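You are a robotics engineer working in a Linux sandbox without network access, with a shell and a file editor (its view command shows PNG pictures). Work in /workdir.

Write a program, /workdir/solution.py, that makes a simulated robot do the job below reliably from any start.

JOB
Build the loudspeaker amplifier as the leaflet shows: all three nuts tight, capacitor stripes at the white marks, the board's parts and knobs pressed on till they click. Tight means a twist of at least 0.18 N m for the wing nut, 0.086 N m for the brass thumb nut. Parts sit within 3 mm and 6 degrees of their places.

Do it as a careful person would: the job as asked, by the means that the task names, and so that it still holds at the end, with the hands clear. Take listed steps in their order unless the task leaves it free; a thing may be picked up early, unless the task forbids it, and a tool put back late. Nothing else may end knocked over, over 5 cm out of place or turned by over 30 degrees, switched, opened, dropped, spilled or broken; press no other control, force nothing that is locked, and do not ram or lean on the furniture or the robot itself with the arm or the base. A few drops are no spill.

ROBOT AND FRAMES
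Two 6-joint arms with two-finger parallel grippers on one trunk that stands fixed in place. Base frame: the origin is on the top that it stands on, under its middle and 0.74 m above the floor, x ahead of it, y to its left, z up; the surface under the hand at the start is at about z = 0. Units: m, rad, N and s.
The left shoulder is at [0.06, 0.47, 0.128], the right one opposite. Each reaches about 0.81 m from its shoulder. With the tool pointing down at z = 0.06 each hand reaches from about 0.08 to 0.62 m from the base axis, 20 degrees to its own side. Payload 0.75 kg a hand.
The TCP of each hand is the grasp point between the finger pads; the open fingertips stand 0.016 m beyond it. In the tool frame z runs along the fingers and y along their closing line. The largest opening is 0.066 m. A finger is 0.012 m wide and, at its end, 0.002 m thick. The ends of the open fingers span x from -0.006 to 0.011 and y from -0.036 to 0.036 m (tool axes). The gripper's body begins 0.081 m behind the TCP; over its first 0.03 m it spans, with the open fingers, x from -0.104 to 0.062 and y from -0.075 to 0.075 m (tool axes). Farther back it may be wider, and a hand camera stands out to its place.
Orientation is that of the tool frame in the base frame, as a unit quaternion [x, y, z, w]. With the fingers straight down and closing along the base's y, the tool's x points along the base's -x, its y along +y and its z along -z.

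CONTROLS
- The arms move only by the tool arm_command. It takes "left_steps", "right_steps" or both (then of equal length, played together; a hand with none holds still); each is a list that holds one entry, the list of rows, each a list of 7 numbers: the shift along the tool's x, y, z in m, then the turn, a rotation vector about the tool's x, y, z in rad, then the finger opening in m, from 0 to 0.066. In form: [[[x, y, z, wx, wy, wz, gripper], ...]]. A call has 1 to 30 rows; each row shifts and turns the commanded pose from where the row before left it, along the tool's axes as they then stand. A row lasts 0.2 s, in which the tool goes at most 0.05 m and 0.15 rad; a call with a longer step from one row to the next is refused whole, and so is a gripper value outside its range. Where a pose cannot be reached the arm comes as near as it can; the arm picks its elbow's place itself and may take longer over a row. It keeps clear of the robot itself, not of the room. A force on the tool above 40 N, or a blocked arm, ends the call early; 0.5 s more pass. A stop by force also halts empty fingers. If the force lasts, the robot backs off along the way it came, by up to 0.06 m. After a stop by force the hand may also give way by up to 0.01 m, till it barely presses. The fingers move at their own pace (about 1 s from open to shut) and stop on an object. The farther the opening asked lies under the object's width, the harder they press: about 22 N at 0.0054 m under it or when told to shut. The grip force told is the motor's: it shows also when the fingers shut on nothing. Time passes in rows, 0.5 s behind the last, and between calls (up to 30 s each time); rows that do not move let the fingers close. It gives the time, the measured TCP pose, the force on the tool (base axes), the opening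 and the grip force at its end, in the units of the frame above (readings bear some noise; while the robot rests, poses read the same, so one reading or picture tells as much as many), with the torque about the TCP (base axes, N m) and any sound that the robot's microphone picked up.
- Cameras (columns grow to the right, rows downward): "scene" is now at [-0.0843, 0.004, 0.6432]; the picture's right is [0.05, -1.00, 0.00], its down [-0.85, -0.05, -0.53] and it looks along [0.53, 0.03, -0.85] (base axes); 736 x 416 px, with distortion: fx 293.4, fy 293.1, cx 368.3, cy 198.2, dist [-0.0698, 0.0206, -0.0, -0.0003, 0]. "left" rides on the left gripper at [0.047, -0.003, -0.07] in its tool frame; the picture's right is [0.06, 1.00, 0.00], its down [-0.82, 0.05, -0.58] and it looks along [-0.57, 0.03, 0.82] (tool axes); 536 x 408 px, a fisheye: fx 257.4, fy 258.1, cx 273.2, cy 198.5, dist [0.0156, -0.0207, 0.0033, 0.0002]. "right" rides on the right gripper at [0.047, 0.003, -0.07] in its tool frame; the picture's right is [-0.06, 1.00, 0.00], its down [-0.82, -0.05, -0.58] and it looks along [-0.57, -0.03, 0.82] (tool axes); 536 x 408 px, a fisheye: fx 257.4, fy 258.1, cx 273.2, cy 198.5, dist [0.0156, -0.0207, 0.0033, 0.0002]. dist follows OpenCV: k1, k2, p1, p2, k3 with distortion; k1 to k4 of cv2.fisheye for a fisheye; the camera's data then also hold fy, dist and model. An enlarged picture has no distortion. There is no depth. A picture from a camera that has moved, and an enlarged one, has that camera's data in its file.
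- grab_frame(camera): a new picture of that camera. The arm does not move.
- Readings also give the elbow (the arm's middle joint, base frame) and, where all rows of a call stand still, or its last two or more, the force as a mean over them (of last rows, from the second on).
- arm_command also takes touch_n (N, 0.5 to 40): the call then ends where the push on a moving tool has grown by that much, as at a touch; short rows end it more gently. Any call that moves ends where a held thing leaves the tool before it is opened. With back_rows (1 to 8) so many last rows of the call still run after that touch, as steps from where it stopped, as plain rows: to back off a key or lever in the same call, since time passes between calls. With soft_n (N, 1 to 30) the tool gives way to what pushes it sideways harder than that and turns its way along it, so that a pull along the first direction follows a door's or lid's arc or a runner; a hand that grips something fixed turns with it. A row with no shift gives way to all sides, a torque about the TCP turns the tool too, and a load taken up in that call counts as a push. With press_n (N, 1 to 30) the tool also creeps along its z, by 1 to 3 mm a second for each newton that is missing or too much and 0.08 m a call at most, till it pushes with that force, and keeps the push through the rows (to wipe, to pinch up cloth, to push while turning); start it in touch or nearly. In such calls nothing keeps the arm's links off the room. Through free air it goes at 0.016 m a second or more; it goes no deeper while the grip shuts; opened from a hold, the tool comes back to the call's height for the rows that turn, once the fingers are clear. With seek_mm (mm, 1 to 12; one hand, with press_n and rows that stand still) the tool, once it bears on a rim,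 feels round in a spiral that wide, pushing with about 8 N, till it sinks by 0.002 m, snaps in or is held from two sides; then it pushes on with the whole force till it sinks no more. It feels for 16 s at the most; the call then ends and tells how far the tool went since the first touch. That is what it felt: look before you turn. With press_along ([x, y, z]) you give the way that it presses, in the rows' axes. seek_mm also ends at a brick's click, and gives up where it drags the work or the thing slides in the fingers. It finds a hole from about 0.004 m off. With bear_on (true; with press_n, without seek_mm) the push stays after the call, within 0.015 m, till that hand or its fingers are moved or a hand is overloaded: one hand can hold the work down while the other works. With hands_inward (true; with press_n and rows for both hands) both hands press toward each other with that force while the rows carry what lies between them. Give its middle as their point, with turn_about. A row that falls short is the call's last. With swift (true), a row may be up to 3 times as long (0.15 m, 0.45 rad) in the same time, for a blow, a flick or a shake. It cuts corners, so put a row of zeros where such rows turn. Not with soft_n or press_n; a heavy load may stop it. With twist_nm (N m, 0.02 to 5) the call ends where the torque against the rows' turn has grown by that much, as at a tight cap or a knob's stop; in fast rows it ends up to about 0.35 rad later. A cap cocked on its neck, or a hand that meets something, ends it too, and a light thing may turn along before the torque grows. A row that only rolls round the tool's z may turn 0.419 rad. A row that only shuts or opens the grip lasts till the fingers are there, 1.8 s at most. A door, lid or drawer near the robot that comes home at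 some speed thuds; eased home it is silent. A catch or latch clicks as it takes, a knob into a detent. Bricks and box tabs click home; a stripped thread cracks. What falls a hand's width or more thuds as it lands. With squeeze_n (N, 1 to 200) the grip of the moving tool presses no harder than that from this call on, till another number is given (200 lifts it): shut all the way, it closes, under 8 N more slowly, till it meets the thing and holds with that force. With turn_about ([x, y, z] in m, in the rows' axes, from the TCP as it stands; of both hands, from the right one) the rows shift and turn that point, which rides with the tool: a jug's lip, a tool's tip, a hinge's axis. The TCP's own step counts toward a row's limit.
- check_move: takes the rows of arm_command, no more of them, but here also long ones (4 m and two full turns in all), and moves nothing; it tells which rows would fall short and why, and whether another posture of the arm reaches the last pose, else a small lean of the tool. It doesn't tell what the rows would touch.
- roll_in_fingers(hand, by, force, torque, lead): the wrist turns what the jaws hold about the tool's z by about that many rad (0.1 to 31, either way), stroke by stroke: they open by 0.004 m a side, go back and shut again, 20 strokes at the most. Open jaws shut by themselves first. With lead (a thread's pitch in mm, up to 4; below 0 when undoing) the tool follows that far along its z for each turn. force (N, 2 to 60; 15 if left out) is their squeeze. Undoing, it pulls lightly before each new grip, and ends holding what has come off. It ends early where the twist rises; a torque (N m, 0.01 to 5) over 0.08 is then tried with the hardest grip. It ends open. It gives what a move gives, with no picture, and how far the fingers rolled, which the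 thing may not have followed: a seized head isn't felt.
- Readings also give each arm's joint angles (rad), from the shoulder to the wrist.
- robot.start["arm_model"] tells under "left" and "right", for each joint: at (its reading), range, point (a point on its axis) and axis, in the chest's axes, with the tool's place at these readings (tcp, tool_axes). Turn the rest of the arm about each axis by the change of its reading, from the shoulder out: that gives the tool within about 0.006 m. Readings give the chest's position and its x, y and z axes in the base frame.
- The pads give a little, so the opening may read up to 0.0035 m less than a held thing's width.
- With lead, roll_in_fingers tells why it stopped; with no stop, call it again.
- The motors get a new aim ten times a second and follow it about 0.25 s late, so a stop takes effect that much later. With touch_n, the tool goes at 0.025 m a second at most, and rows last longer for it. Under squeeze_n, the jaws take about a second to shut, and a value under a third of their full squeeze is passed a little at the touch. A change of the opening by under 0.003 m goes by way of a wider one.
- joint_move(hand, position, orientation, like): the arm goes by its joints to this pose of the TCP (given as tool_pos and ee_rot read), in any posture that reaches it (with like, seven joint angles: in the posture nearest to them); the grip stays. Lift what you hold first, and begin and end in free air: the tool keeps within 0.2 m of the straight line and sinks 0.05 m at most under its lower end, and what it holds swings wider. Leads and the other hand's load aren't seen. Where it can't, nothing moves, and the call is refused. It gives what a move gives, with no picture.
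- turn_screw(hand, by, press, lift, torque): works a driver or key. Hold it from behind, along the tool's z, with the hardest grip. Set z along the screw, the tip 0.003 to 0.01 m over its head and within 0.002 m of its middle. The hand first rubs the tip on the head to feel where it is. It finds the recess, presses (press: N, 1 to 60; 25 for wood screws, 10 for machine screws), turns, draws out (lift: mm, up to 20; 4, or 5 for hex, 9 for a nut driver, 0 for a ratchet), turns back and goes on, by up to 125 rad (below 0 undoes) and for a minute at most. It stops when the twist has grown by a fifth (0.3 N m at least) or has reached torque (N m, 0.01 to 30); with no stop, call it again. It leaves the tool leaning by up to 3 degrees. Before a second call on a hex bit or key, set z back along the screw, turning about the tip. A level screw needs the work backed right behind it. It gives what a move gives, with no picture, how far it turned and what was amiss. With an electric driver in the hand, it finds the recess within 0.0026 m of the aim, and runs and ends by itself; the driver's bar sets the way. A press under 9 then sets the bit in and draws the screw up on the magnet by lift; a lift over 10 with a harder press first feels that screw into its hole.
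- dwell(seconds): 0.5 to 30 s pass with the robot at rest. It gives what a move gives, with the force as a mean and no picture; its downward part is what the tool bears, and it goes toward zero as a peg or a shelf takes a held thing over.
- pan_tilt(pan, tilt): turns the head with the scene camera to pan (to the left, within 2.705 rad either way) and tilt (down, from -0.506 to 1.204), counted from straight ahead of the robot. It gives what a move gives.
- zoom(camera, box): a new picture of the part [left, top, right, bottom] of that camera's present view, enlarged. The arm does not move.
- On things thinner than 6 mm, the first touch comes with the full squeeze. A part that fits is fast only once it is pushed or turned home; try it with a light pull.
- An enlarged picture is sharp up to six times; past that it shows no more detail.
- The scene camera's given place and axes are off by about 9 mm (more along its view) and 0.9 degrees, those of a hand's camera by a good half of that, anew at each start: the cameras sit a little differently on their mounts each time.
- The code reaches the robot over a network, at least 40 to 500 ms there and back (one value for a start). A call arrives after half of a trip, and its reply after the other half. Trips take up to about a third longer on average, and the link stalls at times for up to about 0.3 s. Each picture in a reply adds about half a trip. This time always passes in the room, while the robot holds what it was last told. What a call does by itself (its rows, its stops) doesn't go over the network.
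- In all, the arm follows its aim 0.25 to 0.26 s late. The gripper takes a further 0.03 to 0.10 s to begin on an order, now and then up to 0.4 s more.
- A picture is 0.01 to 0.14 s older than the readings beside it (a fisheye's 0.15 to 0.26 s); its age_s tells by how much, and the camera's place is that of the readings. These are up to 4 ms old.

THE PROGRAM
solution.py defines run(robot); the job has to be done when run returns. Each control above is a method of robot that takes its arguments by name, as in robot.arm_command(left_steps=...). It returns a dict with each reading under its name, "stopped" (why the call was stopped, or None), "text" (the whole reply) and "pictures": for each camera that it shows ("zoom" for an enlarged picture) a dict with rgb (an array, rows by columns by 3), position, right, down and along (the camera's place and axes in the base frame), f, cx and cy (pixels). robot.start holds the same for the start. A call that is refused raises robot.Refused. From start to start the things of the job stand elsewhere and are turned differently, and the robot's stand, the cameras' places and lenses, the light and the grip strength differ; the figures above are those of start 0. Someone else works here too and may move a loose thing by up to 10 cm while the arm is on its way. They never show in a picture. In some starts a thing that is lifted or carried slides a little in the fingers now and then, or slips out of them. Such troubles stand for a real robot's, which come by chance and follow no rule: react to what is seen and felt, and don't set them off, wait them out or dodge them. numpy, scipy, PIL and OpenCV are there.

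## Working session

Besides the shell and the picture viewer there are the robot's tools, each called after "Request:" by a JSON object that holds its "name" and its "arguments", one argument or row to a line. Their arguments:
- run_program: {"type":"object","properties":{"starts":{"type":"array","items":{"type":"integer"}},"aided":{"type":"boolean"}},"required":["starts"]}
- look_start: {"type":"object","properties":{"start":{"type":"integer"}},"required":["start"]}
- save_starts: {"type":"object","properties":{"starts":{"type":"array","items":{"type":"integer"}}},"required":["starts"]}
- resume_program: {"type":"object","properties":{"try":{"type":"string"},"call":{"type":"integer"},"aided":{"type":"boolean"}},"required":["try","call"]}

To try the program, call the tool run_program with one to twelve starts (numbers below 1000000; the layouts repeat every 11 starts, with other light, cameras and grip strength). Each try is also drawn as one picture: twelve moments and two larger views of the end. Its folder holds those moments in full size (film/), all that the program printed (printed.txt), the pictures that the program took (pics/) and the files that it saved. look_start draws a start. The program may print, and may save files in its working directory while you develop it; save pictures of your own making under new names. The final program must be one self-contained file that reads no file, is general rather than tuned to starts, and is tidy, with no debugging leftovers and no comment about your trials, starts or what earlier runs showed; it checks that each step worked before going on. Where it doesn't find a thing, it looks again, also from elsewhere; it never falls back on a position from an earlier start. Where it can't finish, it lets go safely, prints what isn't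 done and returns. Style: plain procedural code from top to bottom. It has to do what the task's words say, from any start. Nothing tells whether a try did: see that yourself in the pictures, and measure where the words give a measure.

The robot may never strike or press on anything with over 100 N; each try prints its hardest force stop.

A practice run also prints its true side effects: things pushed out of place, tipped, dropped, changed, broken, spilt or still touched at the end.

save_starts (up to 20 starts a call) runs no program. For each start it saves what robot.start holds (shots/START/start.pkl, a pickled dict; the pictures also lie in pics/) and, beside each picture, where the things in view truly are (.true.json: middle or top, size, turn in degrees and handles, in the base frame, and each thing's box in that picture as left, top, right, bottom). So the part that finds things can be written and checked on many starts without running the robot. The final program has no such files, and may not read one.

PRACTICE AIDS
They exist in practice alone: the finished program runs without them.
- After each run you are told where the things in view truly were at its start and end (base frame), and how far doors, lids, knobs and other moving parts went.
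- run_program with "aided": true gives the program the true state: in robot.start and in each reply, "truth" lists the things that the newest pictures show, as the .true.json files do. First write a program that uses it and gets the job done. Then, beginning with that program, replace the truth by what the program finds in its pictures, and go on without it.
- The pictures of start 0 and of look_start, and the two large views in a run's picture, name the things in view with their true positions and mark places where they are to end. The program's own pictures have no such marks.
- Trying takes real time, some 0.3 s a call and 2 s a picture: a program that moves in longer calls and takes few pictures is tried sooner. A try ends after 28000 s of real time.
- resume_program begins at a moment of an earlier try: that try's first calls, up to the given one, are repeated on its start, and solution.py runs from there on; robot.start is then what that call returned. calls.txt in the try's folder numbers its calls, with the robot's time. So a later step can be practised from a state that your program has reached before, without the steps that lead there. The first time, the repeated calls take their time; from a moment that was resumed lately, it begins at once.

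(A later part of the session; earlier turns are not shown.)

View /workdir/pics/a.png

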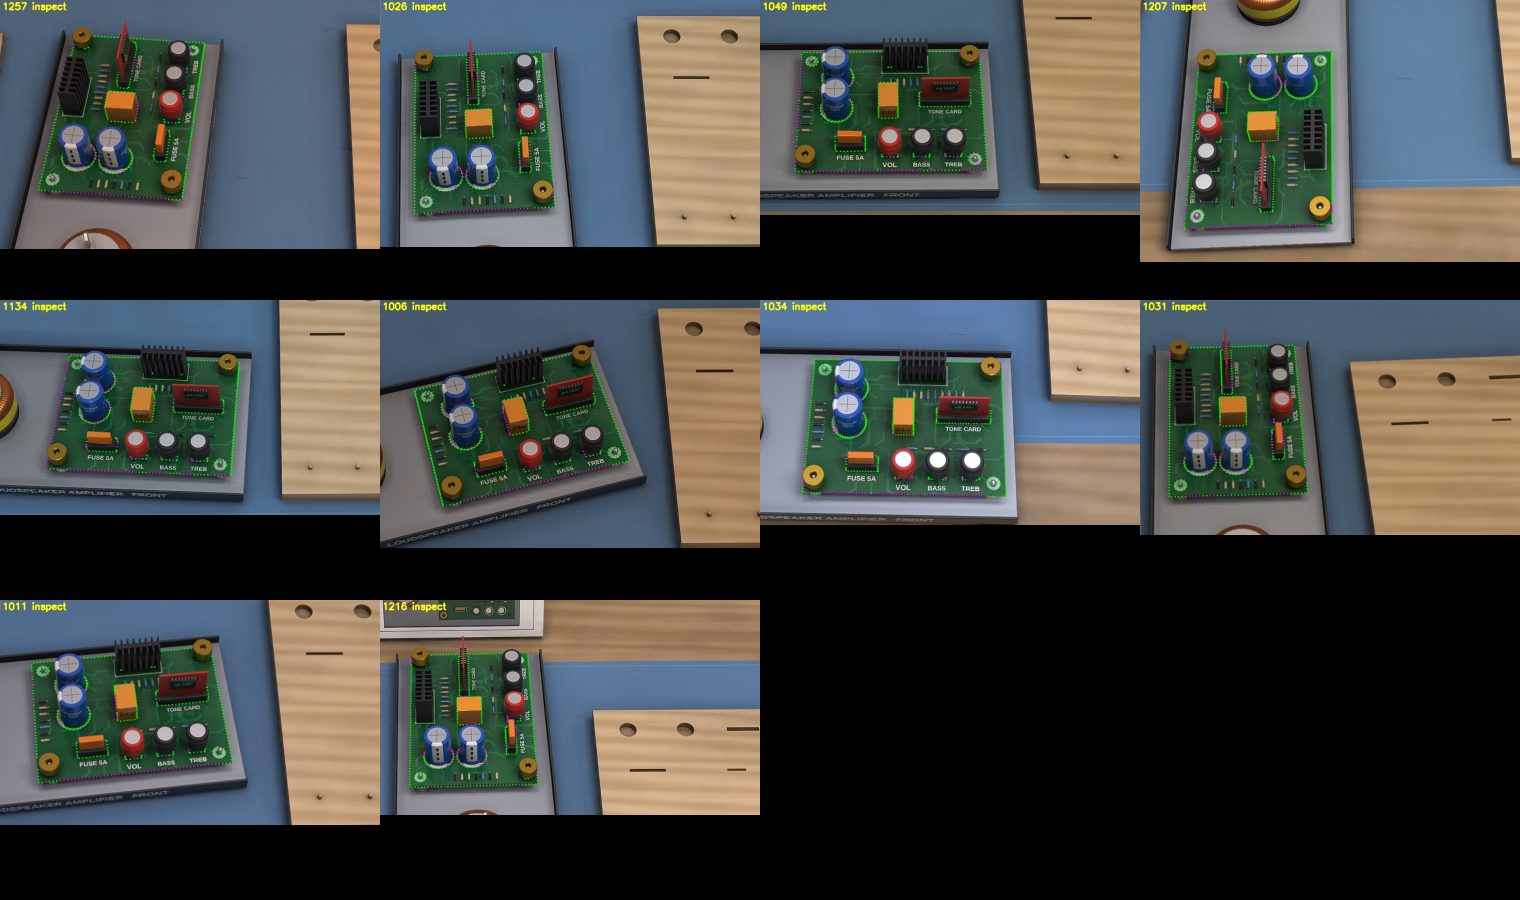

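Request:
{"name": "run_program", "arguments": {
  "starts": [177,178,179,180,181,182,183,184,185,186,187,188],
  "aided": false
}}

```text
start 177: the program ran to its end; ended at 1735 s after 983 calls; force stops 0; side effects: none; picture: runs/027_start177/film.png
truly, at the start (base frame, m): amplifier chassis middle [0.202, 0.058, 0.028], turned -90.0 degrees; rubber pad middle [0.442, 0.38, 0.022], turned -102.0 degrees; ring transformer middle [0.343, 0.262, 0.023], turned -5.0 degrees; clamp disc middle [0.422, 0.286, 0.022], turned -102.0 degrees; green amplifier board middle [0.263, 0.37, 0.029], turned -102.0 degrees; white spacer middle [0.14, -0.149, 0.006], turned 107.0 degrees; white spacer middle [0.149, -0.179, 0.006], turned 82.0 degrees; white spacer middle [0.401, -0.352, 0.006], turned 174.0 degrees; white spacer middle [0.374, 0.051, 0.006], turned -20.0 degrees; wing nut middle [0.25, -0.236, 0.023], turned -67.0 degrees; brass thumb nut middle [0.085, 0.0, 0.007], turned 147.0 degrees; blue filter capacitor middle [0.368, -0.037, 0.018], turned 150.0 degrees; brass thumb nut middle [0.292, -0.19, 0.021], turned -92.0 degrees; blue filter capacitor middle [0.427, -0.194, 0.026], turned -92.0 degrees; black heat sink middle [0.071, -0.24, 0.007], turned 126.0 degrees; red tone card middle [0.383, -0.153, 0.025], turned -92.0 degrees
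truly, at the end (base frame, m): amplifier chassis middle [0.194, 0.062, 0.028], turned -92.0 degrees; rubber pad middle [0.196, 0.151, 0.009], turned -149.0 degrees; ring transformer middle [0.197, 0.151, 0.026], turned -39.0 degrees; clamp disc middle [0.197, 0.152, 0.042], turned -167.0 degrees; green amplifier board middle [0.193, 0.012, 0.031], turned -92.0 degrees; white spacer middle [0.24, 0.076, 0.014], turned 142.0 degrees; white spacer middle [0.236, -0.056, 0.014], turned 76.0 degrees; white spacer middle [0.144, -0.052, 0.014], turned -128.0 degrees; white spacer middle [0.148, 0.079, 0.014], turned -64.0 degrees; wing nut middle [0.197, 0.152, 0.052], turned 19.0 degrees; brass thumb nut middle [0.148, 0.079, 0.029], turned -173.0 degrees; blue filter capacitor middle [0.195, 0.055, 0.034], turned -92.0 degrees; brass thumb nut middle [0.236, -0.056, 0.029], turned 6.0 degrees; blue filter capacitor middle [0.224, 0.055, 0.034], turned -92.0 degrees; black heat sink middle [0.235, -0.002, 0.035], turned -92.0 degrees; red tone card middle [0.198, -0.032, 0.043], turned -92.0 degrees
The wing nut resists a twist of 0.29 N m.
Trouble with the spacer: the spacer is not where it was
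The thumb nut resists a twist of 0.16 N m.
The thumb nut resists a twist of 0.15 N m.
The thumb nut resists a twist of 0.20 N m.
The thumb nut resists a twist of 0.20 N m.
The amplifier is built.

start 178: the program ran to its end; ended at 1980 s after 1025 calls; force stops 0; side effects: none; picture: runs/027_start178/film.png
truly, at the start (base frame, m): amplifier chassis middle [0.301, -0.002, 0.028], turned 1.0 degrees; rubber pad middle [0.336, 0.305, 0.022], turned -101.0 degrees; ring transformer middle [0.552, 0.369, 0.015], turned 33.0 degrees; clamp disc middle [0.319, 0.21, 0.022], turned -101.0 degrees; green amplifier board middle [0.035, 0.245, 0.021], turned 42.0 degrees; white spacer middle [0.476, 0.131, 0.006], turned 47.0 degrees; white spacer middle [0.188, -0.331, 0.006], turned 179.0 degrees; white spacer middle [0.428, -0.161, 0.006], turned -103.0 degrees; white spacer middle [0.158, -0.213, 0.006], turned -32.0 degrees; wing nut middle [0.263, -0.263, 0.023], turned 69.0 degrees; brass thumb nut middle [0.239, -0.129, 0.021], turned 30.0 degrees; blue filter capacitor middle [0.475, -0.065, 0.018], turned -94.0 degrees; brass thumb nut middle [0.258, -0.19, 0.021], turned -88.0 degrees; blue filter capacitor middle [0.466, -0.22, 0.018], turned -43.0 degrees; black heat sink middle [0.351, -0.329, 0.007], turned 72.0 degrees; red tone card middle [0.346, -0.147, 0.025], turned -88.0 degrees
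truly, at the end (base frame, m): amplifier chassis middle [0.298, -0.002, 0.028], turned 3.0 degrees; rubber pad middle [0.209, -0.007, 0.009], turned -141.0 degrees; ring transformer middle [0.209, -0.006, 0.026], turned -40.0 degrees; clamp disc middle [0.208, -0.006, 0.042], turned -157.0 degrees; green amplifier board middle [0.348, 0.0, 0.031], turned 2.0 degrees; white spacer middle [0.281, 0.043, 0.014], turned 35.0 degrees; white spacer middle [0.284, -0.05, 0.014], turned -160.0 degrees; white spacer middle [0.417, -0.043, 0.014], turned -41.0 degrees; wing nut middle [0.208, -0.007, 0.052], turned 149.0 degrees; brass thumb nut middle [0.284, -0.049, 0.029], turned 104.0 degrees; blue filter capacitor middle [0.303, 0.028, 0.035], turned 2.0 degrees; brass thumb nut middle [0.412, 0.049, 0.029], turned -84.0 degrees; blue filter capacitor middle [0.304, -0.001, 0.035], turned 2.0 degrees; black heat sink middle [0.358, 0.042, 0.035], turned -178.0 degrees; red tone card middle [0.392, 0.007, 0.043], turned -178.0 degrees; orange blade fuse middle [0.317, -0.035, 0.035], turned -178.0 degrees
The wing nut resists a twist of 0.37 N m.
The thumb nut resists a twist of 0.14 N m.
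The thumb nut resists a twist of 0.14 N m.
The thumb nut resists a twist of 0.16 N m.
The thumb nut resists a twist of 0.15 N m.
The amplifier is built.

start 179: the program ran to its end; ended at 1891 s after 972 calls; force stops 0; side effects: none; picture: runs/027_start179/film.png
truly, at the start (base frame, m): amplifier chassis middle [0.305, 0.057, 0.028], turned -85.0 degrees; rubber pad middle [0.443, 0.358, 0.022], turned -90.0 degrees; ring transformer middle [0.585, 0.399, 0.015], turned 93.0 degrees; clamp disc middle [0.443, 0.262, 0.022], turned -90.0 degrees; green amplifier board middle [0.226, 0.304, 0.03], turned -107.0 degrees; white spacer middle [0.469, 0.025, 0.006], turned -175.0 degrees; white spacer middle [0.421, -0.031, 0.006], turned -16.0 degrees; white spacer middle [0.514, -0.327, 0.006], turned -118.0 degrees; white spacer middle [0.181, -0.047, 0.006], turned 84.0 degrees; wing nut middle [0.18, -0.274, 0.009], turned -180.0 degrees; brass thumb nut middle [0.093, -0.046, 0.007], turned -11.0 degrees; blue filter capacitor middle [0.41, -0.143, 0.026], turned -90.0 degrees; brass thumb nut middle [0.275, -0.184, 0.021], turned -22.0 degrees; blue filter capacitor middle [0.41, -0.195, 0.026], turned -90.0 degrees; black heat sink middle [0.123, -0.144, 0.007], turned 105.0 degrees; red tone card middle [0.365, -0.156, 0.025], turned -90.0 degrees
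truly, at the end (base frame, m): amplifier chassis middle [0.303, 0.059, 0.028], turned -85.0 degrees; rubber pad middle [0.295, 0.149, 0.009], turned -131.0 degrees; ring transformer middle [0.295, 0.148, 0.026], turned 38.0 degrees; clamp disc middle [0.296, 0.148, 0.042], turned -103.0 degrees; green amplifier board middle [0.307, 0.01, 0.031], turned -85.0 degrees; white spacer middle [0.348, 0.079, 0.014], turned 175.0 degrees; white spacer middle [0.256, 0.07, 0.014], turned -23.0 degrees; white spacer middle [0.268, -0.061, 0.014], turned -53.0 degrees; white spacer middle [0.36, -0.053, 0.014], turned 74.0 degrees; wing nut middle [0.295, 0.148, 0.052], turned 35.0 degrees; brass thumb nut middle [0.256, 0.07, 0.029], turned 62.0 degrees; blue filter capacitor middle [0.304, 0.054, 0.034], turned -85.0 degrees; brass thumb nut middle [0.36, -0.053, 0.029], turned 58.0 degrees; blue filter capacitor middle [0.333, 0.056, 0.035], turned -85.0 degrees; black heat sink middle [0.35, 0.001, 0.035], turned 96.0 degrees; red tone card middle [0.317, -0.034, 0.042], turned -85.0 degrees
The wing nut resists a twist of 0.26 N m.
The thumb nut resists a twist of 0.15 N m.
The thumb nut resists a twist of 0.14 N m.
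The thumb nut resists a twist of 0.18 N m.
The thumb nut resists a twist of 0.14 N m.
The amplifier is built.

start 180: the program ran to its end; ended at 2144 s after 1223 calls; force stops 0; side effects: none; picture: runs/027_start180/film.png
truly, at the start (base frame, m): amplifier chassis middle [0.291, 0.113, 0.028], turned -3.0 degrees; rubber pad middle [0.389, 0.364, 0.022], turned -88.0 degrees; ring transformer middle [0.321, 0.313, 0.023], turned -88.0 degrees; clamp disc middle [0.393, 0.268, 0.022], turned -88.0 degrees; green amplifier board middle [0.106, 0.276, 0.021], turned 4.0 degrees; white spacer middle [0.529, -0.141, 0.006], turned 31.0 degrees; white spacer middle [0.328, -0.273, 0.006], turned 37.0 degrees; white spacer middle [0.073, 0.078, 0.006], turned 83.0 degrees; white spacer middle [0.204, -0.007, 0.006], turned -67.0 degrees; wing nut middle [0.303, -0.205, 0.023], turned 117.0 degrees; brass thumb nut middle [0.231, -0.095, 0.021], turned -81.0 degrees; blue filter capacitor middle [0.475, -0.012, 0.018], turned -6.0 degrees; brass thumb nut middle [0.285, -0.165, 0.021], turned -23.0 degrees; blue filter capacitor middle [0.469, -0.09, 0.018], turned 163.0 degrees; black heat sink middle [0.116, -0.069, 0.007], turned 68.0 degrees; red tone card middle [0.365, -0.106, 0.025], turned -90.0 degrees
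truly, at the end (base frame, m): amplifier chassis middle [0.288, 0.119, 0.028], turned -3.0 degrees; rubber pad middle [0.199, 0.124, 0.009], turned -135.0 degrees; ring transformer middle [0.198, 0.124, 0.026], turned -112.0 degrees; clamp disc middle [0.199, 0.124, 0.042], turned -109.0 degrees; green amplifier board middle [0.338, 0.118, 0.031], turned -3.0 degrees; white spacer middle [0.402, 0.067, 0.014], turned 74.0 degrees; white spacer middle [0.275, 0.166, 0.014], turned 131.0 degrees; white spacer middle [0.27, 0.074, 0.014], turned -69.0 degrees; wing nut middle [0.199, 0.124, 0.052], turned -165.0 degrees; brass thumb nut middle [0.27, 0.074, 0.029], turned 50.0 degrees; blue filter capacitor middle [0.294, 0.121, 0.034], turned -3.0 degrees; brass thumb nut middle [0.407, 0.159, 0.029], turned 26.0 degrees; blue filter capacitor middle [0.296, 0.149, 0.035], turned -3.0 degrees; black heat sink middle [0.352, 0.159, 0.035], turned 177.0 degrees; red tone card middle [0.382, 0.121, 0.043], turned 177.0 degrees; orange blade fuse middle [0.304, 0.085, 0.034], turned -3.0 degrees
The wing nut resists a twist of 0.28 N m.
The thumb nut resists a twist of 0.15 N m.
The thumb nut resists a twist of 0.15 N m.
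The thumb nut resists a twist of 0.12 N m.
The thumb nut resists a twist of 0.17 N m.
The amplifier is built.

start 181: the program ran to its end; ended at 1873 s after 1060 calls; force stops 0; side effects: none; picture: runs/027_start181/film.png
truly, at the start (base frame, m): amplifier chassis middle [0.289, 0.029, 0.028], turned 176.0 degrees; rubber pad middle [0.443, 0.356, 0.022], turned -90.0 degrees; ring transformer middle [0.562, 0.359, 0.015], turned -58.0 degrees; clamp disc middle [0.443, 0.26, 0.022], turned -90.0 degrees; green amplifier board middle [0.198, 0.218, 0.022], turned 53.0 degrees; white spacer middle [0.341, -0.191, 0.02], turned 120.0 degrees; white spacer middle [0.128, -0.299, 0.006], turned 126.0 degrees; white spacer middle [0.032, -0.102, 0.006], turned -148.0 degrees; white spacer middle [0.411, -0.193, 0.02], turned -44.0 degrees; wing nut middle [0.251, -0.286, 0.009], turned 64.0 degrees; brass thumb nut middle [0.265, -0.134, 0.021], turned -92.0 degrees; blue filter capacitor middle [0.4, -0.139, 0.026], turned -92.0 degrees; brass thumb nut middle [0.263, -0.186, 0.021], turned -92.0 degrees; blue filter capacitor middle [0.488, -0.058, 0.018], turned -70.0 degrees; black heat sink middle [0.416, -0.3, 0.007], turned 166.0 degrees; red tone card middle [0.354, -0.151, 0.025], turned -92.0 degrees
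truly, at the end (base frame, m): amplifier chassis middle [0.287, 0.033, 0.028], turned 179.0 degrees; rubber pad middle [0.378, 0.031, 0.009], turned -121.0 degrees; ring transformer middle [0.378, 0.031, 0.026], turned -90.0 degrees; clamp disc middle [0.378, 0.031, 0.042], turned -138.0 degrees; green amplifier board middle [0.238, 0.033, 0.031], turned 179.0 degrees; white spacer middle [0.171, -0.011, 0.014], turned 151.0 degrees; white spacer middle [0.303, -0.014, 0.014], turned 111.0 degrees; white spacer middle [0.172, 0.08, 0.014], turned 2.0 degrees; wing nut middle [0.377, 0.031, 0.052], turned -35.0 degrees; brass thumb nut middle [0.171, -0.011, 0.029], turned -9.0 degrees; blue filter capacitor middle [0.281, 0.003, 0.035], turned 179.0 degrees; brass thumb nut middle [0.304, 0.079, 0.029], turned -68.0 degrees; blue filter capacitor middle [0.281, 0.032, 0.035], turned 179.0 degrees; black heat sink middle [0.225, -0.008, 0.035], turned 179.0 degrees; red tone card middle [0.194, 0.028, 0.042], turned -1.0 degrees; orange blade fuse middle [0.271, 0.067, 0.034], turned -1.0 degrees
The wing nut resists a twist of 0.28 N m.
The thumb nut resists a twist of 0.18 N m.
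The thumb nut resists a twist of 0.21 N m.
The thumb nut resists a twist of 0.16 N m.
The thumb nut resists a twist of 0.18 N m.
Trouble with the capacitor: the fingers do not get round the capacitor
The amplifier is built.

start 182: the program ran to its end; ended at 2032 s after 1054 calls; force stops 0; side effects: none; picture: runs/027_start182/film.png
truly, at the start (base frame, m): amplifier chassis middle [0.259, 0.022, 0.028], turned 3.0 degrees; rubber pad middle [0.416, 0.341, 0.022], turned -94.0 degrees; ring transformer middle [0.332, 0.361, 0.023], turned 167.0 degrees; clamp disc middle [0.409, 0.245, 0.022], turned -94.0 degrees; green amplifier board middle [0.199, 0.269, 0.029], turned 179.0 degrees; white spacer middle [0.145, 0.18, 0.006], turned 132.0 degrees; white spacer middle [0.19, -0.249, 0.006], turned -79.0 degrees; white spacer middle [0.127, -0.08, 0.006], turned -127.0 degrees; white spacer middle [0.16, -0.088, 0.006], turned -107.0 degrees; wing nut middle [0.249, -0.302, 0.009], turned -42.0 degrees; brass thumb nut middle [0.232, -0.125, 0.021], turned -172.0 degrees; blue filter capacitor middle [0.461, -0.119, 0.018], turned 13.0 degrees; brass thumb nut middle [0.275, -0.195, 0.021], turned -90.0 degrees; blue filter capacitor middle [0.486, -0.166, 0.018], turned -34.0 degrees; black heat sink middle [0.448, -0.03, 0.007], turned -141.0 degrees; red tone card middle [0.365, -0.156, 0.025], turned -90.0 degrees
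truly, at the end (base frame, m): amplifier chassis middle [0.256, 0.017, 0.028], turned 3.0 degrees; rubber pad middle [0.166, 0.012, 0.009], turned -148.0 degrees; ring transformer middle [0.166, 0.011, 0.026], turned 116.0 degrees; clamp disc middle [0.166, 0.011, 0.042], turned -170.0 degrees; green amplifier board middle [0.306, 0.019, 0.031], turned 3.0 degrees; white spacer middle [0.369, 0.069, 0.014], turned 168.0 degrees; white spacer middle [0.237, 0.062, 0.014], turned -132.0 degrees; white spacer middle [0.242, -0.03, 0.014], turned -136.0 degrees; white spacer middle [0.374, -0.023, 0.014], turned -72.0 degrees; wing nut middle [0.166, 0.011, 0.052], turned 178.0 degrees; brass thumb nut middle [0.369, 0.069, 0.029], turned -174.0 degrees; blue filter capacitor middle [0.261, 0.017, 0.035], turned 3.0 degrees; brass thumb nut middle [0.242, -0.03, 0.029], turned 9.0 degrees; blue filter capacitor middle [0.26, 0.046, 0.035], turned 3.0 degrees; black heat sink middle [0.316, 0.062, 0.035], turned 3.0 degrees; red tone card middle [0.35, 0.028, 0.042], turned 4.0 degrees
The wing nut resists a twist of 0.28 N m.
The thumb nut resists a twist of 0.14 N m.
The thumb nut resists a twist of 0.13 N m.
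The thumb nut resists a twist of 0.16 N m.
The thumb nut resists a twist of 0.13 N m.
The amplifier is built.

start 183: the program ran to its end; ended at 1975 s after 993 calls; force stops 0; side effects: none; picture: runs/027_start183/film.png
truly, at the start (base frame, m): amplifier chassis middle [0.275, 0.055, 0.028], turned -90.0 degrees; rubber pad middle [0.357, 0.417, 0.022], turned -70.0 degrees; ring transformer middle [0.438, 0.08, 0.015], turned 155.0 degrees; clamp disc middle [0.389, 0.327, 0.022], turned -70.0 degrees; green amplifier board middle [0.198, 0.29, 0.029], turned -87.0 degrees; white spacer middle [0.321, -0.196, 0.02], turned 130.0 degrees; white spacer middle [0.475, -0.001, 0.006], turned -112.0 degrees; white spacer middle [0.549, -0.235, 0.006], turned -129.0 degrees; white spacer middle [0.475, -0.263, 0.006], turned 145.0 degrees; wing nut middle [0.243, -0.297, 0.009], turned 77.0 degrees; brass thumb nut middle [0.125, -0.071, 0.007], turned -115.0 degrees; blue filter capacitor middle [0.432, -0.082, 0.011], turned -3.0 degrees; brass thumb nut middle [0.241, -0.187, 0.021], turned 163.0 degrees; blue filter capacitor middle [0.462, -0.194, 0.011], turned 89.0 degrees; black heat sink middle [0.085, -0.169, 0.007], turned -3.0 degrees; red tone card middle [0.365, -0.156, 0.025], turned -90.0 degrees
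truly, at the end (base frame, m): amplifier chassis middle [0.269, 0.06, 0.028], turned -90.0 degrees; rubber pad middle [0.269, 0.15, 0.009], turned -101.0 degrees; ring transformer middle [0.27, 0.15, 0.026], turned 141.0 degrees; clamp disc middle [0.269, 0.15, 0.042], turned -120.0 degrees; green amplifier board middle [0.269, 0.01, 0.031], turned -90.0 degrees; white spacer middle [0.314, -0.057, 0.014], turned 131.0 degrees; white spacer middle [0.315, 0.075, 0.014], turned -100.0 degrees; white spacer middle [0.224, 0.077, 0.014], turned -113.0 degrees; white spacer middle [0.223, -0.057, 0.014], turned -168.0 degrees; wing nut middle [0.27, 0.15, 0.052], turned -154.0 degrees; brass thumb nut middle [0.223, 0.076, 0.029], turned -10.0 degrees; blue filter capacitor middle [0.27, 0.054, 0.035], turned -90.0 degrees; brass thumb nut middle [0.315, -0.056, 0.029], turned -152.0 degrees; blue filter capacitor middle [0.299, 0.053, 0.035], turned -90.0 degrees; black heat sink middle [0.311, -0.002, 0.035], turned 90.0 degrees; red tone card middle [0.274, -0.034, 0.043], turned -90.0 degrees
The wing nut resists a twist of 0.30 N m.
The thumb nut resists a twist of 0.14 N m.
The thumb nut resists a twist of 0.16 N m.
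The thumb nut resists a twist of 0.12 N m.
The thumb nut resists a twist of 0.16 N m.
The amplifier is built.

start 184: the program ran to its end; ended at 1870 s after 1046 calls; force stops 0; side effects: none; picture: runs/027_start184/film.png
truly, at the start (base frame, m): amplifier chassis middle [0.28, 0.08, 0.028], turned 178.0 degrees; rubber pad middle [0.44, 0.335, 0.022], turned -92.0 degrees; ring transformer middle [0.409, 0.48, 0.015], turned 148.0 degrees; clamp disc middle [0.437, 0.239, 0.022], turned -92.0 degrees; green amplifier board middle [0.161, 0.309, 0.021], turned 52.0 degrees; white spacer middle [0.396, -0.141, 0.02], turned -76.0 degrees; white spacer middle [0.326, -0.233, 0.02], turned 19.0 degrees; white spacer middle [0.207, -0.306, 0.006], turned -156.0 degrees; white spacer middle [0.064, -0.244, 0.006], turned 103.0 degrees; wing nut middle [0.275, -0.247, 0.023], turned -90.0 degrees; brass thumb nut middle [0.228, -0.168, 0.021], turned 85.0 degrees; blue filter capacitor middle [0.458, -0.054, 0.018], turned 13.0 degrees; brass thumb nut middle [0.275, -0.195, 0.021], turned -90.0 degrees; blue filter capacitor middle [0.474, -0.194, 0.011], turned 91.0 degrees; black heat sink middle [0.117, -0.198, 0.007], turned -116.0 degrees; red tone card middle [0.365, -0.156, 0.025], turned -90.0 degrees
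truly, at the end (base frame, m): amplifier chassis middle [0.278, 0.083, 0.028], turned -180.0 degrees; rubber pad middle [0.368, 0.084, 0.009], turned -120.0 degrees; ring transformer middle [0.367, 0.084, 0.026], turned 133.0 degrees; clamp disc middle [0.368, 0.083, 0.042], turned -137.0 degrees; green amplifier board middle [0.228, 0.082, 0.031], turned -180.0 degrees; white spacer middle [0.162, 0.036, 0.014], turned -28.0 degrees; white spacer middle [0.161, 0.128, 0.014], turned 54.0 degrees; white spacer middle [0.294, 0.129, 0.014], turned 116.0 degrees; white spacer middle [0.295, 0.037, 0.014], turned 62.0 degrees; wing nut middle [0.368, 0.084, 0.052], turned 26.0 degrees; brass thumb nut middle [0.293, 0.129, 0.029], turned 90.0 degrees; blue filter capacitor middle [0.272, 0.052, 0.035], turned -180.0 degrees; brass thumb nut middle [0.162, 0.036, 0.029], turned -7.0 degrees; blue filter capacitor middle [0.272, 0.081, 0.034], turned -180.0 degrees; black heat sink middle [0.216, 0.04, 0.035], turned -180.0 degrees; red tone card middle [0.184, 0.076, 0.042], turned 0.0 degrees
The wing nut resists a twist of 0.32 N m.
The thumb nut resists a twist of 0.14 N m.
The thumb nut resists a twist of 0.16 N m.
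The thumb nut resists a twist of 0.20 N m.
The thumb nut resists a twist of 0.19 N m.
The amplifier is built.

start 185: the program ran to its end; ended at 1699 s after 960 calls; force stops 0; side effects: none; picture: runs/027_start185/film.png
truly, at the start (base frame, m): amplifier chassis middle [0.288, 0.147, 0.028], turned -91.0 degrees; rubber pad middle [0.416, 0.519, 0.022], turned -82.0 degrees; ring transformer middle [0.608, 0.489, 0.015], turned -31.0 degrees; clamp disc middle [0.429, 0.424, 0.022], turned -82.0 degrees; green amplifier board middle [0.251, 0.449, 0.029], turned -82.0 degrees; white spacer middle [0.119, -0.17, 0.006], turned 27.0 degrees; white spacer middle [0.215, -0.036, 0.02], turned 89.0 degrees; white spacer middle [0.058, 0.066, 0.006], turned 73.0 degrees; white spacer middle [0.188, 0.187, 0.006], turned 55.0 degrees; wing nut middle [0.236, -0.243, 0.009], turned -150.0 degrees; brass thumb nut middle [0.234, -0.07, 0.021], turned -47.0 degrees; blue filter capacitor middle [0.41, -0.043, 0.026], turned -90.0 degrees; brass thumb nut middle [0.165, -0.099, 0.007], turned 66.0 degrees; blue filter capacitor middle [0.41, -0.095, 0.026], turned -90.0 degrees; black heat sink middle [0.446, 0.21, 0.007], turned -158.0 degrees; red tone card middle [0.365, -0.056, 0.025], turned -90.0 degrees
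truly, at the end (base frame, m): amplifier chassis middle [0.285, 0.149, 0.028], turned -92.0 degrees; rubber pad middle [0.287, 0.239, 0.009], turned -131.0 degrees; ring transformer middle [0.288, 0.239, 0.026], turned -77.0 degrees; clamp disc middle [0.288, 0.239, 0.042], turned -145.0 degrees; green amplifier board middle [0.284, 0.098, 0.031], turned -92.0 degrees; white spacer middle [0.235, 0.035, 0.014], turned 16.0 degrees; white spacer middle [0.327, 0.031, 0.014], turned 46.0 degrees; white spacer middle [0.239, 0.166, 0.014], turned 93.0 degrees; wing nut middle [0.288, 0.239, 0.052], turned 41.0 degrees; brass thumb nut middle [0.327, 0.031, 0.029], turned -89.0 degrees; blue filter capacitor middle [0.286, 0.142, 0.034], turned -92.0 degrees; brass thumb nut middle [0.239, 0.166, 0.029], turned -74.0 degrees; blue filter capacitor middle [0.315, 0.141, 0.035], turned -92.0 degrees; black heat sink middle [0.325, 0.085, 0.035], turned -92.0 degrees; red tone card middle [0.288, 0.054, 0.043], turned -92.0 degrees; orange blade fuse middle [0.251, 0.132, 0.035], turned -92.0 degrees
The wing nut resists a twist of 0.34 N m.
The thumb nut resists a twist of 0.14 N m.
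The thumb nut resists a twist of 0.15 N m.
The thumb nut resists a twist of 0.11 N m.
The thumb nut resists a twist of 0.24 N m.
The amplifier is built.

start 186: the program ran to its end; ended at 1950 s after 1111 calls; force stops 0; side effects: none; picture: runs/027_start186/film.png
truly, at the start (base frame, m): amplifier chassis middle [0.298, 0.057, 0.028], turned -74.0 degrees; rubber pad middle [0.429, 0.387, 0.022], turned -88.0 degrees; ring transformer middle [0.561, 0.357, 0.015], turned 85.0 degrees; clamp disc middle [0.432, 0.291, 0.022], turned -88.0 degrees; green amplifier board middle [0.234, 0.313, 0.029], turned 13.0 degrees; white spacer middle [0.469, 0.066, 0.006], turned 12.0 degrees; white spacer middle [0.3, -0.31, 0.006], turned 63.0 degrees; white spacer middle [0.478, -0.087, 0.006], turned -156.0 degrees; white spacer middle [0.5, -0.27, 0.006], turned 140.0 degrees; wing nut middle [0.19, -0.297, 0.009], turned 127.0 degrees; brass thumb nut middle [0.08, -0.01, 0.007], turned -119.0 degrees; blue filter capacitor middle [0.41, -0.143, 0.026], turned -90.0 degrees; brass thumb nut middle [0.212, -0.164, 0.021], turned -61.0 degrees; blue filter capacitor middle [0.41, -0.195, 0.026], turned -90.0 degrees; black heat sink middle [0.144, -0.063, 0.007], turned -6.0 degrees; red tone card middle [0.365, -0.156, 0.025], turned -90.0 degrees
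truly, at the end (base frame, m): amplifier chassis middle [0.293, 0.059, 0.028], turned -75.0 degrees; rubber pad middle [0.27, 0.146, 0.009], turned -133.0 degrees; ring transformer middle [0.271, 0.146, 0.026], turned -87.0 degrees; clamp disc middle [0.271, 0.146, 0.042], turned -122.0 degrees; green amplifier board middle [0.306, 0.011, 0.031], turned -75.0 degrees; white spacer middle [0.334, 0.085, 0.014], turned 15.0 degrees; white spacer middle [0.367, -0.043, 0.014], turned 96.0 degrees; white spacer middle [0.245, 0.063, 0.014], turned -153.0 degrees; white spacer middle [0.278, -0.065, 0.014], turned -173.0 degrees; wing nut middle [0.271, 0.146, 0.052], turned -147.0 degrees; brass thumb nut middle [0.245, 0.063, 0.029], turned -67.0 degrees; blue filter capacitor middle [0.296, 0.054, 0.035], turned -75.0 degrees; brass thumb nut middle [0.367, -0.042, 0.029], turned -5.0 degrees; blue filter capacitor middle [0.324, 0.061, 0.035], turned -75.0 degrees; black heat sink middle [0.35, 0.01, 0.035], turned 105.0 degrees; red tone card middle [0.323, -0.03, 0.042], turned -75.0 degrees
Trouble with the transformer: the transformer is not where it was
The wing nut resists a twist of 0.33 N m.
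The thumb nut resists a twist of 0.16 N m.
The thumb nut resists a twist of 0.18 N m.
The thumb nut resists a twist of 0.16 N m.
The thumb nut resists a twist of 0.15 N m.
The amplifier is built.

start 187: the program ran to its end; ended at 2251 s after 1168 calls; force stops 0; side effects: none; picture: runs/027_start187/film.png
truly, at the start (base frame, m): amplifier chassis middle [0.375, -0.003, 0.028], turned -1.0 degrees; rubber pad middle [0.374, 0.428, 0.022], turned -67.0 degrees; ring transformer middle [0.454, 0.132, 0.015], turned 179.0 degrees; clamp disc middle [0.412, 0.34, 0.022], turned -67.0 degrees; green amplifier board middle [0.224, 0.225, 0.024], turned -133.0 degrees; white spacer middle [0.391, 0.108, 0.006], turned -73.0 degrees; white spacer middle [0.367, -0.101, 0.006], turned 85.0 degrees; white spacer middle [0.398, -0.182, 0.02], turned -150.0 degrees; white spacer middle [0.53, -0.193, 0.006], turned 69.0 degrees; wing nut middle [0.275, -0.247, 0.023], turned -90.0 degrees; brass thumb nut middle [0.278, -0.121, 0.021], turned -94.0 degrees; blue filter capacitor middle [0.465, -0.152, 0.011], turned 89.0 degrees; brass thumb nut middle [0.275, -0.195, 0.021], turned -90.0 degrees; blue filter capacitor middle [0.493, -0.21, 0.018], turned -150.0 degrees; black heat sink middle [0.163, -0.329, 0.007], turned -100.0 degrees; red tone card middle [0.365, -0.156, 0.025], turned -90.0 degrees
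truly, at the end (base frame, m): amplifier chassis middle [0.369, -0.001, 0.028], turned 1.0 degrees; rubber pad middle [0.279, -0.003, 0.009], turned -110.0 degrees; ring transformer middle [0.278, -0.003, 0.026], turned 162.0 degrees; clamp disc middle [0.278, -0.003, 0.042], turned -39.0 degrees; green amplifier board middle [0.418, 0.0, 0.031], turned 1.0 degrees; white spacer middle [0.352, 0.044, 0.014], turned -73.0 degrees; white spacer middle [0.486, -0.045, 0.014], turned -91.0 degrees; white spacer middle [0.354, -0.048, 0.014], turned -119.0 degrees; wing nut middle [0.279, -0.003, 0.052], turned -22.0 degrees; brass thumb nut middle [0.354, -0.048, 0.029], turned -28.0 degrees; blue filter capacitor middle [0.374, 0.029, 0.035], turned 1.0 degrees; brass thumb nut middle [0.484, 0.048, 0.029], turned 36.0 degrees; blue filter capacitor middle [0.374, 0.001, 0.035], turned 1.0 degrees; black heat sink middle [0.429, 0.043, 0.035], turned -179.0 degrees; red tone card middle [0.463, 0.007, 0.042], turned -179.0 degrees; orange blade fuse middle [0.387, -0.034, 0.034], turned -179.0 degrees
The wing nut resists a twist of 0.31 N m.
The thumb nut resists a twist of 0.16 N m.
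The thumb nut resists a twist of 0.20 N m.
The thumb nut resists a twist of 0.15 N m.
The thumb nut resists a twist of 0.20 N m.
The amplifier is built.

start 188: the program ran to its end; ended at 1960 s after 1044 calls; force stops 0; side effects: none; picture: runs/027_start188/film.png
truly, at the start (base frame, m): amplifier chassis middle [0.202, 0.058, 0.028], turned -90.0 degrees; rubber pad middle [0.442, 0.38, 0.022], turned -102.0 degrees; ring transformer middle [0.343, 0.262, 0.023], turned -5.0 degrees; clamp disc middle [0.422, 0.286, 0.022], turned -102.0 degrees; green amplifier board middle [0.263, 0.37, 0.029], turned -102.0 degrees; white spacer middle [0.14, -0.149, 0.006], turned 107.0 degrees; white spacer middle [0.149, -0.179, 0.006], turned 82.0 degrees; white spacer middle [0.401, -0.352, 0.006], turned 174.0 degrees; white spacer middle [0.374, 0.051, 0.006], turned -20.0 degrees; wing nut middle [0.25, -0.236, 0.023], turned -67.0 degrees; brass thumb nut middle [0.085, 0.0, 0.007], turned 147.0 degrees; blue filter capacitor middle [0.368, -0.037, 0.018], turned 150.0 degrees; brass thumb nut middle [0.292, -0.19, 0.021], turned -92.0 degrees; blue filter capacitor middle [0.427, -0.194, 0.026], turned -92.0 degrees; black heat sink middle [0.071, -0.24, 0.007], turned 126.0 degrees; red tone card middle [0.383, -0.153, 0.025], turned -92.0 degrees
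truly, at the end (base frame, m): amplifier chassis middle [0.198, 0.061, 0.028], turned -91.0 degrees; rubber pad middle [0.2, 0.152, 0.009], turned -147.0 degrees; ring transformer middle [0.2, 0.15, 0.026], turned -36.0 degrees; clamp disc middle [0.199, 0.151, 0.042], turned -150.0 degrees; green amplifier board middle [0.197, 0.011, 0.031], turned -91.0 degrees; white spacer middle [0.242, -0.056, 0.014], turned 86.0 degrees; white spacer middle [0.151, -0.055, 0.014], turned -126.0 degrees; white spacer middle [0.152, 0.077, 0.014], turned -49.0 degrees; wing nut middle [0.199, 0.151, 0.052], turned 15.0 degrees; brass thumb nut middle [0.152, 0.078, 0.029], turned -161.0 degrees; blue filter capacitor middle [0.2, 0.055, 0.035], turned -91.0 degrees; brass thumb nut middle [0.242, -0.056, 0.029], turned -7.0 degrees; blue filter capacitor middle [0.228, 0.054, 0.035], turned -91.0 degrees; black heat sink middle [0.239, -0.002, 0.035], turned -92.0 degrees; red tone card middle [0.202, -0.034, 0.043], turned -91.0 degrees; orange blade fuse middle [0.164, 0.044, 0.034], turned 89.0 degrees
The wing nut resists a twist of 0.29 N m.
The thumb nut resists a twist of 0.17 N m.
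The thumb nut resists a twist of 0.20 N m.
The thumb nut resists a twist of 0.18 N m.
The thumb nut resists a twist of 0.18 N m.
The amplifier is built.
```

```bash
cd /workdir; ls runs/027_start181 runs/027_start181/film | head -30; sed -n '1,3p;300,303p' runs/027_start181/calls.txt | cut -c1-220; cat runs/027_start*/calls.txt | grep -o -i "thud\|crack\|pop\b\|left the tool\|blocked\|passed its limit\|snap" | sort | uniq -c
python3 - <<'EOF'
import cv2,glob,numpy as np
ims=[]
for s in range(177,189):
    fs=sorted(glob.glob('/workdir/runs/027_start%d/pics/*_zoom.png'%s),key=lambda f:int(f.split('/')[-1].split('_')[0]))[-2:]
    def green(f):
        h=cv2.cvtColor(cv2.imread(f),cv2.COLOR_BGR2HSV);return (abs(h[...,0].astype(int)-72)<18)&(h[...,1]>90)
    f=fs[-1];im=cv2.imread(f);m=cv2.morphologyEx(green(f).astype('u1'),cv2.MORPH_OPEN,np.ones((3,3)));ys,xs=np.nonzero(m)
    im=im[max(ys.min()-45,0):ys.max()+20,max(xs.min()-20,0):xs.max()+20]
    k=min(400/im.shape[1],360/im.shape[0]);im=cv2.resize(im,None,fx=k,fy=k,interpolation=cv2.INTER_AREA)
    c=np.zeros((360,400,3),'u1');c[:im.shape[0],:im.shape[1]]=im[:360,:400];cv2.putText(c,str(s),(4,18),0,0.6,(0,255,255),2);ims.append(c)
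cv2.imwrite('/workdir/pics/a.png',np.vstack([np.hstack(ims[i:i+4]) for i in (0,4,8)]))
EOF
```

```text
runs/027_start181:
calls.txt
film
film.png
pics
printed.txt
solution.py

runs/027_start181/film:
00_0s.png
01_74s.png
02_117s.png
03_191s.png
04_296s.png
05_467s.png
06_650s.png
07_894s.png
08_1099s.png
09_1362s.png
10_1594s.png
11_1873s.png
1 4.4 s arm_command
2 7.6 s arm_command
3 8.8 s pan_tilt
300 594.6 s zoom
301 595.8 s arm_command
302 597.2 s arm_command
303 598.6 s arm_command
```

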